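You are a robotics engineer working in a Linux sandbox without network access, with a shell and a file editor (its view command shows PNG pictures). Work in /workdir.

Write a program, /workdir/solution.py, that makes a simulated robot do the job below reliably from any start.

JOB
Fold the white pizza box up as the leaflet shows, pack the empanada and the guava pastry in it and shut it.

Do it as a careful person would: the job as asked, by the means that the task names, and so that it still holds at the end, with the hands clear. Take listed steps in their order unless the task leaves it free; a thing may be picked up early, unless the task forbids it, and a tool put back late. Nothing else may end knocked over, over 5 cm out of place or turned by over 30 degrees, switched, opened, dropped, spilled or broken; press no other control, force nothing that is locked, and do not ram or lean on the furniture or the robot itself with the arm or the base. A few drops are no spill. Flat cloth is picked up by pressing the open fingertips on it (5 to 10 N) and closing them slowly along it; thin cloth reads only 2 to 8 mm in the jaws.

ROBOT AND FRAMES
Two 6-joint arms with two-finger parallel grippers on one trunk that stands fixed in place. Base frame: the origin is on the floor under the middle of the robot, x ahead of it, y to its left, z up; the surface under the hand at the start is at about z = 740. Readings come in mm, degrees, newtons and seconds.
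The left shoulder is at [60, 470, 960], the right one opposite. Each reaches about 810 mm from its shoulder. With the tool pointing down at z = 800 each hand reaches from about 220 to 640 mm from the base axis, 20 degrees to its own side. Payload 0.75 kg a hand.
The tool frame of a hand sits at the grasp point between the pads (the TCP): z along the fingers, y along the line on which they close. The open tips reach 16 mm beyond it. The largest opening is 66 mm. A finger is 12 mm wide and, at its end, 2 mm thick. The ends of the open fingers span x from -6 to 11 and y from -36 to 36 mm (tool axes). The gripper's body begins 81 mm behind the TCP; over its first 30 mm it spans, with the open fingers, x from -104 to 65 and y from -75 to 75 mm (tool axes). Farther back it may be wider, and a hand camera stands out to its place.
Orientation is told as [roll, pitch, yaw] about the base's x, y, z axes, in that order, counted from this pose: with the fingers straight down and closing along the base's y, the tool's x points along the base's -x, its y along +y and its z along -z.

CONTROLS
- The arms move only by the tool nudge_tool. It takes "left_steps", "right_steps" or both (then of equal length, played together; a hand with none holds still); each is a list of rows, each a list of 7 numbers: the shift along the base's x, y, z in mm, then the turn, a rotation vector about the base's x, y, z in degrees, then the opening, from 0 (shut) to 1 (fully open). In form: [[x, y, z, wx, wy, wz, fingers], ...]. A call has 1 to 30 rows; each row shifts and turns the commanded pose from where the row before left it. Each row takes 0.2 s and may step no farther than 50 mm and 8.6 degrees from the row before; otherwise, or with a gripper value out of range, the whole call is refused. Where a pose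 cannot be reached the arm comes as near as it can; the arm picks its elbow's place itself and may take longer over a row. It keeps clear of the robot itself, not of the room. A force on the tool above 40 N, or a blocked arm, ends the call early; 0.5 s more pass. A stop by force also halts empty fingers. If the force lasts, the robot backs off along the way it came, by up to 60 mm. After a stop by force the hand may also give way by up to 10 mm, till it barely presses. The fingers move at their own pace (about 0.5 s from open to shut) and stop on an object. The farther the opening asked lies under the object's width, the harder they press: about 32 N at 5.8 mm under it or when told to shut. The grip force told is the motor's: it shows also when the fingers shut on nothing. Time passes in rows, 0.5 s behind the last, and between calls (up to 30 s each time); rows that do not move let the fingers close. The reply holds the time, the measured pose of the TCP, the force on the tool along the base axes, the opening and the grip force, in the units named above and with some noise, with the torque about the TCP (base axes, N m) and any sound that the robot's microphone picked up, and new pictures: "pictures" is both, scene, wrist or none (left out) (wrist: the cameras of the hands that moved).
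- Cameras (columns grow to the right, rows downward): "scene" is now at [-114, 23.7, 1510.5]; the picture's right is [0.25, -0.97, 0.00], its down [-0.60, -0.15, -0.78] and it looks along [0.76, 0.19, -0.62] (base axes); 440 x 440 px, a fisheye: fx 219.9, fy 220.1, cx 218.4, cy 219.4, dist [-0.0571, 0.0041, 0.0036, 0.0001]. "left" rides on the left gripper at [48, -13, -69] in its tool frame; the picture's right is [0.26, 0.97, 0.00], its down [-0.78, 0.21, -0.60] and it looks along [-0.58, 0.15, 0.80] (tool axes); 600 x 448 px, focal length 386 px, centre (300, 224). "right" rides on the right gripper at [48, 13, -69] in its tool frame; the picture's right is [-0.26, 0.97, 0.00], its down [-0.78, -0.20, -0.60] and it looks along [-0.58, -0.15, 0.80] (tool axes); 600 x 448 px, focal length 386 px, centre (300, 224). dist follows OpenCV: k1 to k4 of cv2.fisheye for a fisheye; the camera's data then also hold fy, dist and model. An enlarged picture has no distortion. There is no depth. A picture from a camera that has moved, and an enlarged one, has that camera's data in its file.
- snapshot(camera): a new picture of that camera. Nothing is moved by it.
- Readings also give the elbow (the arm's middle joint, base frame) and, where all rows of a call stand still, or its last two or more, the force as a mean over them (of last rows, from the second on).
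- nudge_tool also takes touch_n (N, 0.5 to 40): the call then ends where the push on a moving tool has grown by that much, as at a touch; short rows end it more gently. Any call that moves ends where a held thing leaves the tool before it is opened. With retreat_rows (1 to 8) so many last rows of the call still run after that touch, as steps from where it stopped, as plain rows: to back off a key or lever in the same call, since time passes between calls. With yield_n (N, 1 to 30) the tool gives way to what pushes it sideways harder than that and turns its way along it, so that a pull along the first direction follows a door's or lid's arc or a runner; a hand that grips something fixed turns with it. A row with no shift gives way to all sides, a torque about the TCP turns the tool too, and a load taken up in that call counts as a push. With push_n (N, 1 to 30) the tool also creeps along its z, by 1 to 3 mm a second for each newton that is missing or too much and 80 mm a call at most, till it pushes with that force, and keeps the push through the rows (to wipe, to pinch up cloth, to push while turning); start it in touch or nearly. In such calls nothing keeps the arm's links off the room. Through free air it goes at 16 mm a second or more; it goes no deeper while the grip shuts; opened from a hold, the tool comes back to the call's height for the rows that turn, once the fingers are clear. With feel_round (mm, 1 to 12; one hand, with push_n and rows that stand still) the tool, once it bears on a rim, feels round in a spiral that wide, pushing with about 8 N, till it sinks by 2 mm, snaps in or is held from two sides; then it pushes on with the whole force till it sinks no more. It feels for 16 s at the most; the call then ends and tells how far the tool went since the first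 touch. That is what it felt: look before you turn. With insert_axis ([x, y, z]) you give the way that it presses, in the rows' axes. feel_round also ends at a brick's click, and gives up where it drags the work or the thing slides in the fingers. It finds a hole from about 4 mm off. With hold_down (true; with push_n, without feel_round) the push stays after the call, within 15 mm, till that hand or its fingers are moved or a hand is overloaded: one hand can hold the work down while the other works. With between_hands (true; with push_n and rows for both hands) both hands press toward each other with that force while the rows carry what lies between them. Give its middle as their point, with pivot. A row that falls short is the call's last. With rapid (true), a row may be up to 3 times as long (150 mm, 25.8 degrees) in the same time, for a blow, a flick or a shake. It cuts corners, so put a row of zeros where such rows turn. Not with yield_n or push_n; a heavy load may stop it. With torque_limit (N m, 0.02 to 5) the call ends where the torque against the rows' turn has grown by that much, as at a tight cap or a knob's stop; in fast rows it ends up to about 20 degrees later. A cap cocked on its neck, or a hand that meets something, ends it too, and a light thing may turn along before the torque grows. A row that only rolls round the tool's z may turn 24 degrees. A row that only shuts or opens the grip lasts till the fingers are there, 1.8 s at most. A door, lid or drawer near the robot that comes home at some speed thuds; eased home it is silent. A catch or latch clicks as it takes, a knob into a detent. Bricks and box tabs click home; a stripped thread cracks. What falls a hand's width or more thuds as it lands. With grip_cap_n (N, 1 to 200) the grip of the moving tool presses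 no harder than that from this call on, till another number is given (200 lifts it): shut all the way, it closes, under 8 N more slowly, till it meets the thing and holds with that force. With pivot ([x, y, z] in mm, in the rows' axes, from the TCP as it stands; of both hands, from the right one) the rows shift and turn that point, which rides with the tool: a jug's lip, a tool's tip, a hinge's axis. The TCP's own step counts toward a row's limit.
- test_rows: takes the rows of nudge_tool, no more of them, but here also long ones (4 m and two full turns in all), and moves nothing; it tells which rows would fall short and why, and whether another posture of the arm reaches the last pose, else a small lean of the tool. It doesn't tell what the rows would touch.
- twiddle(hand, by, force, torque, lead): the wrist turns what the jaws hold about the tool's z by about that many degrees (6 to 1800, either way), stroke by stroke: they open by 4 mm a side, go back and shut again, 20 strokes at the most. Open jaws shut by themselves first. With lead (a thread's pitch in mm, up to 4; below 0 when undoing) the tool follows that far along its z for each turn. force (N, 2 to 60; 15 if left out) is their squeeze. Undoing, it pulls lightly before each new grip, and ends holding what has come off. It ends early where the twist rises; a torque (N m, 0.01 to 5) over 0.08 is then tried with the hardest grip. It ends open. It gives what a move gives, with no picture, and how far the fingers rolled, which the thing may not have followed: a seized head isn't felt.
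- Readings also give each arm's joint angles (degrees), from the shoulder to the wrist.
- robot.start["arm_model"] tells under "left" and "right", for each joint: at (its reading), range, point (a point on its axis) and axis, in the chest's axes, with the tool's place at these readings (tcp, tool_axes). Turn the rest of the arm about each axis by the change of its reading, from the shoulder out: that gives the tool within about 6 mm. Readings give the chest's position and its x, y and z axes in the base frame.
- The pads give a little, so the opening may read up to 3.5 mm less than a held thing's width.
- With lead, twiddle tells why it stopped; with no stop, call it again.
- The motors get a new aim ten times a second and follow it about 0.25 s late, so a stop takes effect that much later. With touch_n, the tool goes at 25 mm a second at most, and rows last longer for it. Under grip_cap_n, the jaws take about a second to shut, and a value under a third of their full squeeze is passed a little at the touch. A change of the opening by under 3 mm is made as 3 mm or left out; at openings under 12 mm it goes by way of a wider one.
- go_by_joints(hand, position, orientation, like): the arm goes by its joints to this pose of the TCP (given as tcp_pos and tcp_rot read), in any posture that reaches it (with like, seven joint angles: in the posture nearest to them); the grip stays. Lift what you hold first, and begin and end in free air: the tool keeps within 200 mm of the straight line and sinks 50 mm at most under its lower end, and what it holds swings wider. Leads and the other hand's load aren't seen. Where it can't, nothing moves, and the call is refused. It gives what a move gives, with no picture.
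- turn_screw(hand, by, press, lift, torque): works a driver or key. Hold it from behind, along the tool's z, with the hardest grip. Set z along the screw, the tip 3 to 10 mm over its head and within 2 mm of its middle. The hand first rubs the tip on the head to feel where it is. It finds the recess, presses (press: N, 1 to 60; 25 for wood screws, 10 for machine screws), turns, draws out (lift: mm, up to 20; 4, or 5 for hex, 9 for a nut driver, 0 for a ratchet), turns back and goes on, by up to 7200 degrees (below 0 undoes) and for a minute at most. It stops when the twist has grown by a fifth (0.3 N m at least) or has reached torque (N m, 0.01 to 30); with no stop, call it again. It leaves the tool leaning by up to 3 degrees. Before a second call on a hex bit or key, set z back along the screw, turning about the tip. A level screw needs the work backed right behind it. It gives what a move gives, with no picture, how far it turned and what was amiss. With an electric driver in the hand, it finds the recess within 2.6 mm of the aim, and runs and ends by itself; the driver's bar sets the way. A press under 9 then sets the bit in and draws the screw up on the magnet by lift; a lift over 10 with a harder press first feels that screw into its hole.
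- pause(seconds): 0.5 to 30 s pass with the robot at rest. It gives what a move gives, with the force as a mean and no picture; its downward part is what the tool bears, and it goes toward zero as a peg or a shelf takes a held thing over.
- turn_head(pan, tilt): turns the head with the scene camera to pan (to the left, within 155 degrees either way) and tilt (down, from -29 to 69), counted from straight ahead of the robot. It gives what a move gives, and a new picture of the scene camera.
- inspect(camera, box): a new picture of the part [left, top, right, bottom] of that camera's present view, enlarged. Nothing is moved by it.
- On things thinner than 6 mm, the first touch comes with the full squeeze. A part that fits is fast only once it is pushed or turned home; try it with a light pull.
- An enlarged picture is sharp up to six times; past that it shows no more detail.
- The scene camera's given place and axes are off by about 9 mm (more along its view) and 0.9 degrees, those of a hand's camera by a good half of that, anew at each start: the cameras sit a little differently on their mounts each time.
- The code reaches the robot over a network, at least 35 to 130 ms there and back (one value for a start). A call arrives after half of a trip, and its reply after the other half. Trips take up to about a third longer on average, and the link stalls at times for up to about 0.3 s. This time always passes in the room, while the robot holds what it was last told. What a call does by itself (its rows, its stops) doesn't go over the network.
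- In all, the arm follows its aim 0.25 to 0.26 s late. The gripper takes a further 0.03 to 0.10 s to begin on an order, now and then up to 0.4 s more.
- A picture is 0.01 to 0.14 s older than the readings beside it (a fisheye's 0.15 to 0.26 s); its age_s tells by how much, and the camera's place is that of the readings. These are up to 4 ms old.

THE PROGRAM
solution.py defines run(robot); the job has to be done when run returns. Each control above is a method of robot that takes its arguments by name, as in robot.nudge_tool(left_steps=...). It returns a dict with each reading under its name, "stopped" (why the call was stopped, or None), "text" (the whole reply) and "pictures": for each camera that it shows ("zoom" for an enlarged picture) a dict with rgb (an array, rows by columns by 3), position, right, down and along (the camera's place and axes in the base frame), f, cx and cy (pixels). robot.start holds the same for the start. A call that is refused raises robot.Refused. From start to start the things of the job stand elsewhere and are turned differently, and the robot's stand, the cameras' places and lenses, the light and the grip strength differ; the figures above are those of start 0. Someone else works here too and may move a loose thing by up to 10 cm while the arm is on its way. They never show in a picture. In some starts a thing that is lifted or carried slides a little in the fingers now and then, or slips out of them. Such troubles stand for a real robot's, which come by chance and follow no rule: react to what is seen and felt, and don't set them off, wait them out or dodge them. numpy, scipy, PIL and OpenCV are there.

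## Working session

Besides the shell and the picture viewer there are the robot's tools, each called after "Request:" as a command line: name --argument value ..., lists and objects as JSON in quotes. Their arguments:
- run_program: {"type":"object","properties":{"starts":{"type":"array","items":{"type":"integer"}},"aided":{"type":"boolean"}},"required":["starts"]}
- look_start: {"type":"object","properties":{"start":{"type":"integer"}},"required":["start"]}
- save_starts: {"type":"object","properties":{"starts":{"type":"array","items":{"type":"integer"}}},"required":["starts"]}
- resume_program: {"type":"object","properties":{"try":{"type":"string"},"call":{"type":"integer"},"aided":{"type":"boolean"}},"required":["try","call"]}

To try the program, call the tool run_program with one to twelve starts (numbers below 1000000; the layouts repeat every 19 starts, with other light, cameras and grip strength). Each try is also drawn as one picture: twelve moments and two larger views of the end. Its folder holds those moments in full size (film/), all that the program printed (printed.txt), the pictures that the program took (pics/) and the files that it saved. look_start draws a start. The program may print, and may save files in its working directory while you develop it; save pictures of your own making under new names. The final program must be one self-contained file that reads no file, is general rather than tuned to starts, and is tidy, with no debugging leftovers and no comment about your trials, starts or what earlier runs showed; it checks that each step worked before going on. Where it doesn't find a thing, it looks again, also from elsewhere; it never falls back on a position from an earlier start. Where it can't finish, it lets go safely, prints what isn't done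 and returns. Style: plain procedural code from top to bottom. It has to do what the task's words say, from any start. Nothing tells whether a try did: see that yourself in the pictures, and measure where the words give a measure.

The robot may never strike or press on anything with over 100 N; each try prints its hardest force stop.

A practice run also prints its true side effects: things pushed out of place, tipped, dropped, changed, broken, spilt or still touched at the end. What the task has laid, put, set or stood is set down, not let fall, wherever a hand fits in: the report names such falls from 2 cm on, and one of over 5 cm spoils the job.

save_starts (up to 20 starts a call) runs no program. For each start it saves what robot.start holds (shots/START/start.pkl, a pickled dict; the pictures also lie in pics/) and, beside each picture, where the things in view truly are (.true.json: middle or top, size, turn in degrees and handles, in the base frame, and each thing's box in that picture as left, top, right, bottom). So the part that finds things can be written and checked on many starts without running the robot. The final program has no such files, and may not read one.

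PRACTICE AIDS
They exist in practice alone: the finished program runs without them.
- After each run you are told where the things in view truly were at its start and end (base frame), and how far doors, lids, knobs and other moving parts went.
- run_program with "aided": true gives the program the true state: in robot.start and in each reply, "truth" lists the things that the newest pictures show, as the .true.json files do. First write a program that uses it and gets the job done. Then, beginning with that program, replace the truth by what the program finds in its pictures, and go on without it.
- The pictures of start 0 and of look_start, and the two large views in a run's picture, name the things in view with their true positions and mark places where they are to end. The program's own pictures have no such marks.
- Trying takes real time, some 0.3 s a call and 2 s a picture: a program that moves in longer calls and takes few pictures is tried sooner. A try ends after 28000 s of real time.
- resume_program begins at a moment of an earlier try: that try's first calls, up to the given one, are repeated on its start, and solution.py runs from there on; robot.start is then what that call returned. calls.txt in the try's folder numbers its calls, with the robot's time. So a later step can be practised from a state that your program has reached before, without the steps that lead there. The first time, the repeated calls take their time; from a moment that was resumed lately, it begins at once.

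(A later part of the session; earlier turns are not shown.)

```bash
cd /workdir; ls; ls dev runs | head -100; wc -l dev/*.py; cat dev/core.py
```

```text
__pycache__
dev
pics
runs
shots
solution.py
start0
tools_dump.py
dev:
a1.py
a10.py
a11.py
a12.py
a2.py
a3.py
a4.py
a5.py
a6.py
a7.py
a8.py
a9.py
cal.py
core.py
dry.py
e1.py
e2.py
e3.py
e4.py
e5.py
e6.py
e7.py
fit12.pkl
fold.py
kin.py
l.sh
lib0.py
m.py
mk.sh
see.py
viz.py

runs:
002_start0
003_start9
004_start8
005_start8
006_start12
007_start12
008_start0
009_start0
010_start9
011_start9
012_start9
013_start9
014_start9
015_start9
016_start9
017_start9
018_start9
019_start9
020_start9
021_start9
022_start9
023_start9
024_start9
025_start9
026_start9
027_start9
028_start9
029_start9
030_start9
031_start9
032_start9
033_start9
034_start9
035_start9
036_start9
   31 dev/a1.py
    7 dev/a10.py
   10 dev/a11.py
   23 dev/a12.py
   26 dev/a2.py
   57 dev/a3.py
   32 dev/a4.py
   26 dev/a5.py
   45 dev/a6.py
   34 dev/a7.py
   21 dev/a8.py
   24 dev/a9.py
   25 dev/cal.py
  176 dev/core.py
   48 dev/dry.py
   22 dev/e1.py
   18 dev/e2.py
   29 dev/e3.py
   21 dev/e4.py
   16 dev/e5.py
   11 dev/e6.py
   21 dev/e7.py
   77 dev/fold.py
   27 dev/kin.py
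   77 dev/lib0.py
   10 dev/m.py
  129 dev/see.py
   34 dev/viz.py
 1077 total
import pickle
import numpy as np
import cv2
from scipy.ndimage import map_coordinates
from scipy.optimize import least_squares
from scipy.spatial.transform import Rotation
np.set_printoptions(precision=1,suppress=True,linewidth=200)
def log(*a):
    with open('log.txt','a') as f: f.write(' '.join(map(str,a))+'\n')
SIDE={'left':-1.,'right':1.}
DOWN=np.diag([-1.,1,-1])
def rv(v): return Rotation.from_rotvec(np.asarray(v,float),degrees=True).as_matrix()
def to_rv(M): return Rotation.from_matrix(M).as_rotvec(degrees=True)
def rz(a):
    c,s=np.cos(np.radians(a)),np.sin(np.radians(a)); return np.array([[c,-s,0],[s,c,0],[0,0,1]])
def ry(a):
    c,s=np.cos(np.radians(a)),np.sin(np.radians(a)); return np.array([[c,0,s],[0,1,0],[-s,0,c]])
def rx(a):
    c,s=np.cos(np.radians(a)),np.sin(np.radians(a)); return np.array([[1,0,0],[0,c,-s],[0,s,c]])
def chain(h,q):
    s=SIDE[h]; p0=np.array([60,-470*s,960.])
    A=rz(s*q[0]); B=A@ry(q[1]); p1=p0+B@[60,0,300]
    C=B@ry(q[2]); p2=p1+300*C[:,2]
    D=C@rz(s*q[3]); R=D@ry(q[4])@rz(s*q[5])
    return [p0,p0,p1,p2,p2,p2],[s*A[:,2],A[:,1],A[:,1],s*C[:,2],D[:,1],s*R[:,2]],p2+200*R[:,2],R
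def fk(h,q): return chain(h,q)[2:]
def jac(h,q):
    P,A,p,R=chain(h,q)
    return np.array([np.r_[np.cross(a,p-o),a] for o,a in zip(P,A)]).T
def reach(h,p,R): return np.linalg.norm(p-200*R[:,2]-[60,-470*SIDE[h],960])
def ik(h,p,R):
    s=SIDE[h]; w=p-200*R[:,2]-[60,-470*s,960]
    r=np.hypot(w[0],w[1]); d=min(np.linalg.norm(w),605.9); L=np.hypot(60,300)
    q1=np.degrees(np.arctan2(w[1],w[0]))
    q2=np.degrees(np.arctan2(r,w[2])-np.arccos((L*L+d*d-9e4)/(2*L*d)))-11.3099
    q3=191.3099-np.degrees(np.arccos((L*L+9e4-d*d)/(600*L)))
    M=(rz(q1)@ry(q2+q3)).T@R
    return np.array([s*q1,q2,q3,*np.degrees([s*np.arctan2(M[1,2],M[0,2]),np.arccos(np.clip(M[2,2],-1,1)),s*np.arctan2(M[2,1],-M[2,0])])])
DRY=None
class S: pass
class Arm: pass
STIFF=np.array([170,210,450,75,190,17])*1e3
def lag(h,q,dirn):
    lever=jac(h,q)[2]
    return lever*[0,.00165,.0012,.002,.002,0]-[0,.5,0,0,0,0]+(abs(lever)*[0,.0011,0,0,0,0]+[.18,.63,.42,.25,.3,.22])*dirn
def read_pose(r,h): return np.array(r[h+'_tcp_pos'],float),Rotation.from_euler('xyz',r[h+'_tcp_rot'],degrees=True).as_matrix()@DOWN
def call(name,**kw):
    r=getattr(S.robot,name)(**kw); S.n+=1
    if 'left_tcp_pos' in r:
        S.r=r
        for h,a in S.arm.items(): a.q=ik(h,*read_pose(r,h))
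    return r
def init(robot):
    S.robot=robot; S.r=robot.start; S.n=0; S.arm={h:Arm() for h in SIDE}
    for h,a in S.arm.items():
        a.q=ik(h,*read_pose(S.r,h)); a.off=np.zeros(6); a.trim=np.zeros(6); a.dirn=np.zeros(6); a.grip=1.; a.push=np.zeros(3)
def save(name=None):
    pickle.dump({k:(v if k!='arm' else {h:vars(a) for h,a in v.items()}) for k,v in vars(S).items() if not k.startswith('_') and k not in('robot','r')},open(f'st_{S.n}.pkl','wb'))
def restore(robot,run,n=None):
    import glob
    S.robot=robot; S.r=robot.start
    path=run if n is None else glob.glob(f'/workdir/runs/{run}_*/st_{n}.pkl')[0]
    for k,v in pickle.load(open(path,'rb')).items():
        if k=='arm':
            S.arm={h:Arm() for h in v}
            for h in v: vars(S.arm[h]).update(v[h])
        else: setattr(S,k,v)
def pose(h): return fk(h,S.arm[h].q+S.arm[h].off)
def jump(h,p,R):
    a=S.arm[h]; a.cmd=fk(h,ik(h,np.array(p,float),R)-a.off); a.goal=(np.array(p,float),R); a.push=np.zeros(3)
    r=call('go_by_joints',hand=h,position=[float(x) for x in a.cmd[0]],orientation=[float(x) for x in Rotation.from_matrix(a.cmd[1]@DOWN).as_euler('xyz',degrees=True)],like=[float(x) for x in np.insert(ik(h,*a.cmd),2,0)])
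    show('jump',[h])
def show(tag,hs):
    for h in hs:
        a=S.arm[h]; p,R=pose(h); t=p+R@a.tip if hasattr(a,'tip') else p; g=a.goal[0]+a.goal[1]@a.tip if hasattr(a,'tip') else a.goal[0]
        f=lambda x,k=1:','.join('%.*f'%(k,y) for y in x)
        log(S.n,tag,h[0],'at',f(S.B.T@(t-S.c)),'err',f(S.B.T@(t-g)),'F',f(S.B.T@np.array(S.r[h+'_wrist_force']),0),'w%.0f'%S.r[h+'_grip_width'],'r%.0f'%reach(h,p,R),'STOP' if S.r['stopped'] else '')
def loaded(h,p,R,push):
    q=ik(h,p,R); return q+np.degrees(jac(h,q).T@np.r_[push,np.cross(R@S.arm[h].tip,push)]/STIFF)
def tip(h):
    p,R=pose(h); return S.B.T@(p+R@S.arm[h].tip-S.c)
def go(tag='',left=None,right=None,step=25,turn=6,n=1,**kw):
    """targets: (tcp position, axes, grip, push offset[, point in the tool that goes straight])"""
    T={h:(t if isinstance(t,list) else [t]) for h,t in(('left',left),('right',right)) if t is not None}
    way={h:[] for h in T}; last={h:(*S.arm[h].goal,S.arm[h].grip,S.arm[h].push) for h in T}
    for i in range(max(len(t) for t in T.values())):
        k=n; nxt={}
        for h,t in T.items():
            p,R,g,push,tp=nxt[h]=t[min(i,len(t)-1)]
            p0,R0=last[h][:2]; S.arm[h].tip=tp
            k=max(k,int(np.ceil(max(np.linalg.norm(p+R@tp-p0-R0@tp)/step,np.linalg.norm(to_rv(R@R0.T))/turn)-1e-6)))
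        for h,(p,R,g,push,tp) in nxt.items():
            p0,R0,g0,push0=last[h]; w=to_rv(R@R0.T)
            for f in np.arange(1,k+1)/k:
                Rf=rv(w*f)@R0
                way[h].append(((p0+R0@tp)*(1-f)+(p+R@tp)*f-Rf@tp,Rf,g,push0*(1-f)+push*f))
            last[h]=(p,R,g,push)
    if DRY: DRY(tag,way)
    rows={}; fast=3 if kw.get('rapid') else 1
    for h,w in way.items():
        a=S.arm[h]; rows[h]=[]; q0=a.q+a.off if not a.push.any() else ik(h,a.goal[0]+.2*a.push,a.goal[1])
        p0=a.goal[0]
        for p,R,g,push in w:
            q,ql=ik(h,p+.2*push,R),loaded(h,p,R,push)
            if push.any() and np.linalg.norm(p-p0)<.01: a.dirn=np.clip((ql-ik(h,p,R))/.3,-1,1)
            else: a.dirn=np.clip(a.dirn*(1 if push.any() else .6)+(q-q0)/.12,-1,1)
            p0,q0,qc=p,q,ql-a.off+lag(h,q,a.dirn)
            pc,Rc=fk(h,qc)
            d,t=pc-a.cmd[0],to_rv(Rc@a.cmd[1].T); f=1/max(1,np.linalg.norm(d)/49.5/fast,np.linalg.norm(t)/8.5/fast)
            rows[h].append([*map(float,d*f),*map(float,t*f),float(g)]); a.cmd=(a.cmd[0]+d*f,rv(t*f)@a.cmd[1])
        a.goal=(p,R); a.grip=g; a.push=push
    pics=kw.pop('pictures','none')
    for h in rows: rows[h]+=[[0,0,0,0,0,0,rows[h][-1][6]]]*kw.get('rest',0)
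    kw.pop('rest',0); N=len(rows[h])
    for i in range(0,N,30):
        r=call('nudge_tool',**{h+'_steps':rows[h][i:i+30] for h in rows},pictures=pics if i+30>=N else 'none',**kw)
        extra=[l for l in r['text'].split('\n') if not l.startswith(('stops so','left_','right_','t:','chest','head','left joints','right joints'))]
        if extra: log('   text:',extra)
        if r['stopped'] or 'now the measured' in r['text'] or 'out of reach' in r['text']:
            for h in rows:
                a=S.arm[h]; a.cmd=fk(h,a.q+lag(h,a.q,0)); a.goal=pose(h); a.push=np.zeros(3); a.lost=True
            break
    if tag: show(tag,T)
    if tag: angles(r)
    save()
    if r['stopped'] and not kw.get('touch_n'): raise Exception('stopped')
    return r
def project(c,P):
    d=np.asarray(P,float)-c['position']
    x,y,z=d@c['right'],d@c['down'],d@c['along']
    if c.get('model')=='fisheye':
        r=np.hypot(x,y)+1e-9; th=np.arctan2(r,z); k=c['dist']
        td=th*(1+k[0]*th**2+k[1]*th**4+k[2]*th**6+k[3]*th**8)
        return np.stack([c['cx']+c['f']*td*x/r,c['cy']+c['fy']*td*y/r],-1)
    z=np.maximum(z,1.)
    return np.stack([c['cx']+c['f']*x/z,c['cy']+c['f']*y/z],-1)
def head(pan,tilt): S.scene=dict(call('turn_head',pan=pan,tilt=tilt)['pictures']['scene'],rgb=None)
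def zoom(P,half=36):
    u,v=project(S.scene,P)
    r=call('inspect',camera='scene',box=[int(u-half),int(v-half),int(u+half),int(v+half)])
    angles(r)
    return r['pictures']['zoom']
def snap(h):
    r=call('snapshot',camera=h); angles(r); return r['pictures'][h]
SHORT={'left side':'LS','right side':'RS','left back ear':'LBE','right back ear':'RBE','left front ear':'LFE','right front ear':'RFE','back wall':'BW','front wall':'FW','wall top':'WT','inner wall':'IW','lid':'LID','lid flap':'FLAP','left lid wing':'LW','right lid wing':'RW'}
def things(r): return {x['name']:x for x in r.get('truth') or []}
def angles(r):
    T=things(r); b=T.get('white pizza box'); S.ang=dict(getattr(S,'ang',{}),**{k:T['white pizza box '+n]['now'] for n,k in SHORT.items() if 'white pizza box '+n in T})
    if T: log('     >','box',b and (*map(int,b['centre']),b['yaw'],b['tilt']),' '.join(f"{k}={T[m]['now']:.{int(T[m]['now']<10)}f}" if m in T else k+'?' for n,k in SHORT.items() for m in ['white pizza box '+n] if m in T and abs(T[m]['now'])>1.5))
def W(u,v,z): return S.c+S.B@np.array([u,v,z],float)
def aim(lean,toward,roll):
    """the fingers lean by `lean` degrees toward the bearing `toward` in the box frame; roll is the hand's yaw before leaning"""
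    return S.B@rv(rz(toward)@[0,-lean,0])@rz(roll)@DOWN
def at(P,R,g=0,side=0,push=(0,0,0),depth=0):
    tp=np.array([3.4,side*33*g,16.-depth])
    return (W(*P)-R@tp,R,g,S.B@np.array(push,float),tp)
def truth_box(off=(-4.8,3.0,.4)):
    r=call('snapshot',camera='scene'); S.scene=dict(r['pictures']['scene'],rgb=None); T=things(r); P,Q=[[0,0]],[T['white pizza box']['centre'][:2]] if 'white pizza box' in T else None
    if Q is None: P,Q=[],[]
    for n,p in(('left side',(-81.5,0)),('right side',(81.5,0)),('front wall',(0,-86.3)),('back wall',(0,86.3))):
        if 'white pizza box '+n in T: P.append(p); Q.append(T['white pizza box '+n]['pivot'][:2])
    P,Q=np.array(P,float)@[1,1j],np.array(Q,float)@[1,1j]
    a=np.angle(((Q-Q.mean())*np.conj(P-P.mean())).sum()); c=Q.mean()-P.mean()*np.exp(1j*a)
    set_box(np.array([c.real,c.imag,np.degrees(a)])+off); log('TRUE',S.box,len(P)); save()
def shots(h='both'):
    zoom(W(0,40,30),50)
    for k in SIDE:
        if h in(k,'both'): snap(k)
    save()
def need(k,lo):
    if not DRY and S.ang.get(k,99)<lo: shots(''); raise Exception(k+' failed')
def run(robot):
    try: main(robot)
    except Exception as e:
        import traceback; log('CRASH',repr(e),[(f.name,f.lineno) for f in traceback.extract_tb(e.__traceback__)])
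        if DRY: raise
```

```bash
cd /workdir; cat dev/fold.py; cat dev/e6.py; cat dev/mk.sh; cat dev/m.py
```

```text
def tilted(u,v,roll=0): return aim(np.hypot(u,v),np.degrees(np.arctan2(v,u)),roll)
def stick(h): return tilted(10,25) if h=='right' else tilted(3,-16)
def raised(h,z):
    a=S.arm[h]; p,R=a.goal; low=min((p+R@[3.4,k*33*a.grip,16])[2] for k in(-1,1))
    return (p+[0,0,max(0,TABLE+z-low)],R,a.grip,np.zeros(3),a.tip)
def hold(h,u,v,force,over=70,R=None):
    R=stick(h) if R is None else R
    return [raised(h,over),at((u,v,over),R),at((u,v,22),R),at((u,v,7),R)]+[at((u,v,CARD),R,push=(0,0,-force))]*2
def blade(bearing,roll,along):
    d=rz(bearing)[:,0]
    def place(r,z,out=0,up=0,lean=12,g=1,side=1):
        R=aim(lean,bearing+180,roll)
        return at(rz(bearing)@[r,along,z],R,g,side*np.sign(R[:,1]@S.B@d),d*out+[0,0,up])
    return place,d
def braced(h,force):
    a=S.arm[h]; return (*a.goal,a.grip,a.push*[0,0,1]+S.B@force,a.tip)
def scoop(h,place,d,edge,length,f,lean):
    o='left' if h=='right' else 'right'
    go('land',step=10,**{h:[place(edge+9,4,lean=6),place(edge+9,.5,0,-3,lean=6)]})
    go('push',n=3,**{h:place(edge,.5,-8,-2,lean=6),o:braced(o,d*.4*f)})
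    edge=tip(h)@d; arc=curve(place,edge-length); give=.4*f
    go('lift',step=length/19,**{h:[arc(a,length-give*min(1,a/12)**.7,f,lean=2) for a in(3,8,14,22,29)]})
    edge+=np.hypot(tip(h)@d-edge+length,tip(h)[2]-.5)-length
    go('out',step=10,**{h:[place(edge+7,tip(h)[2],lean=6),place(edge+8,5,lean=lean),place(edge+8,.5,0,-3,lean=lean)]})
    go('push',n=3,**{h:place(edge-2,.5,-5,-2,lean=lean)})
    return curve(place,tip(h)@d-length+1)
def curve(place,hinge):
    def arc(a,r,f=0,g=0,**kw):
        t=np.radians(a); return place(hinge+r*np.cos(t),.5+r*np.sin(t),-f*np.cos(t)-g*np.sin(t),g*np.cos(t),**kw)
    return arc
def fold_side(s):
    place,d=blade(90-90*s,-90,8*s)
    go('pre',left=[raised('left',75),place(138,75,lean=6),place(138,20,lean=6)],right=at((5,-110,60),tilted(0,42)),step=35,turn=8)
    go('hold',right=hold('right',5,-42,22,30,tilted(0,42)),step=35)
    arc=scoop('left',place,d,129,47.5,14,20)
    go('lift',left=[arc(a,r,7,2,lean=20) for a,r in((10,46),(20,44.5),(32,43),(45,42))],step=4.5)
    need('RS' if s>0 else 'LS',25)
    go('over',left=[arc(60,38,2,lean=20),arc(80,36,lean=20)]+[arc(a,36,lean=20,g=.5) for a in(100,120,140,155)],right=braced('right',d*0),step=9,rest=12)
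    return place,arc
def carry(place,arc,target):
    go('off',left=[arc(110,38,lean=20,g=.5),arc(70,40,g=.5),arc(35,43,g=.8)],step=25)
    truth_box()
    def grip(z,g): return place(81.5+.05*z,z,lean=3,g=g,side=0)
    go('pinch',left=[grip(21,.8),grip(21,0)],right=[raised('right',20),at((5,-130,70),tilted(0,42))],rest=2)
    start=S.box.copy(); move=np.array(target)-start; way=[grip(22,0)]
    for f in np.linspace(0,1,2+int(abs(move[2])/12))[1:]:
        set_box(start+f*move); way.append(grip(22,0))
    go('carry',left=way+[grip(21,0)],step=15,turn=4)
    go('let',left=[grip(21,.6)]*2+[grip(70,.6)])
def fold_ear(h,s):
    e=-SIDE[h]; o='left' if h=='right' else 'right'
    R=tilted(15 if s>0 else -5,22 if h=='right' else -8)
    def arc(a,z=45,r=35):
        t=np.radians(a); return at((s*(84-r*np.sin(t)),e*(83.5+r*np.cos(t)),z),R,depth=25)
    back=(62.6 if s>0 else -70)+(2.4 if o=='left' else 8)
    go('ear',step=35,turn=8,**{h:[raised(h,70),arc(-45,95,46),arc(-45,45,46)],o:hold(o,back,-e*40,12 if o=='left' else 16)})
    go('ear',step=14,rest=10,**{h:[arc(a) for a in(-15,20,50,75,95,117)]})
    go('off',step=25,**{h:[arc(80),arc(40),arc(35,95)]})
def raise_front():
    place,d=blade(-90,0,0)
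    go('pre',right=[raised('right',75),place(195,75,lean=6),place(195,20,lean=6)],left=hold('left',0,50,14),step=35,turn=8)
    arc=scoop('right',place,d,186,99.7,8,30)
    go('lift',right=[arc(10,98,4,1,lean=30),arc(22,97,3,1,lean=30),arc(35,96,2,1,lean=36),arc(47,93,1,1,lean=40)],left=braced('left',d*0),step=8)
    go('up',right=[arc(60,80,lean=40),arc(75,60,lean=40),place(87,40,lean=40)],step=12,rest=8)
    go('off',right=[place(125,40,lean=40),place(165,55,lean=40),place(215,55,lean=40)],step=25)
def jaws(outer,inner):
    dv,dz=np.subtract(inner,outer); R=aim(np.degrees(np.arctan2(dz,dv)),90,0)
    return at((0,*outer),R,np.hypot(dv,dz)/66,-1)
def roll_front():
    go('roll',right=[jaws((-205,34),(-173,60)),jaws((-175,42),(-143,68)),jaws((-147,50),(-115,76)),jaws((-120,53),(-88,79))],step=15)
    go('roll',right=[jaws((-96,46),(-63,72))],step=8)
    go('roll',right=[jaws((-89,40),(-54,62)),jaws((-88,34),(-51,52))],n=2,pictures='wrist')
    go('roll',right=[jaws((-88,27),(-53,38)),jaws((-88,22),(-59,27))],n=2)
    go('roll',right=[jaws((-88,20),(-68,22))],n=2,pictures='wrist')
    R=aim(2,90,0)
    go('shut',right=at((0,-83,20),R,0),n=2,rest=5,pictures='wrist')
    go('open',right=[at((0,-83,20),R,.5)]*3+[at((0,-83,75),R,.5)])
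def main(robot):
    restore(robot,'025',24)
    truth_box()
    carry(*fold_side(-1),[345,115,0])
    truth_box()
    for h,s,k in(('right',1,'RFE'),('right',-1,'LFE'),('left',-1,'LBE'),('left',1,'RBE')):
        fold_ear(h,s); need(k,40)
    truth_box(); shots('')
    raise_front(); need('FW',30); shots('')
    roll_front()
    truth_box(); shots('')
#!/bin/bash
cd /workdir/dev; cat "$@" > ../solution.py; python3 -m py_compile ../solution.py
import sys,glob
sys.path.insert(0,'/workdir/dev')
from viz import *
import argparse
a=argparse.ArgumentParser(); a.add_argument('run',nargs='?',default='last'); a.add_argument('-p',default='*'); a.add_argument('-c',type=int,default=3); a.add_argument('-w',type=int,default=500); a.add_argument('-a',type=int,default=1); a.add_argument('-b',type=int,default=9999); a.add_argument('-s',type=int,default=1)
a=a.parse_args()
run=sorted(glob.glob('/workdir/runs/*'))[-1] if a.run=='last' else sorted(glob.glob('/workdir/runs/'+a.run+'*'))[-1]
fs=[f for f in sorted(glob.glob(run+'/pics/*'+a.p+'*.png')) if a.a<=int(os.path.basename(f).split('_')[0])<=a.b][::a.s]
print(run,len(fs))
montage(fs,'/workdir/pics/m.png',a.c,a.w)
```

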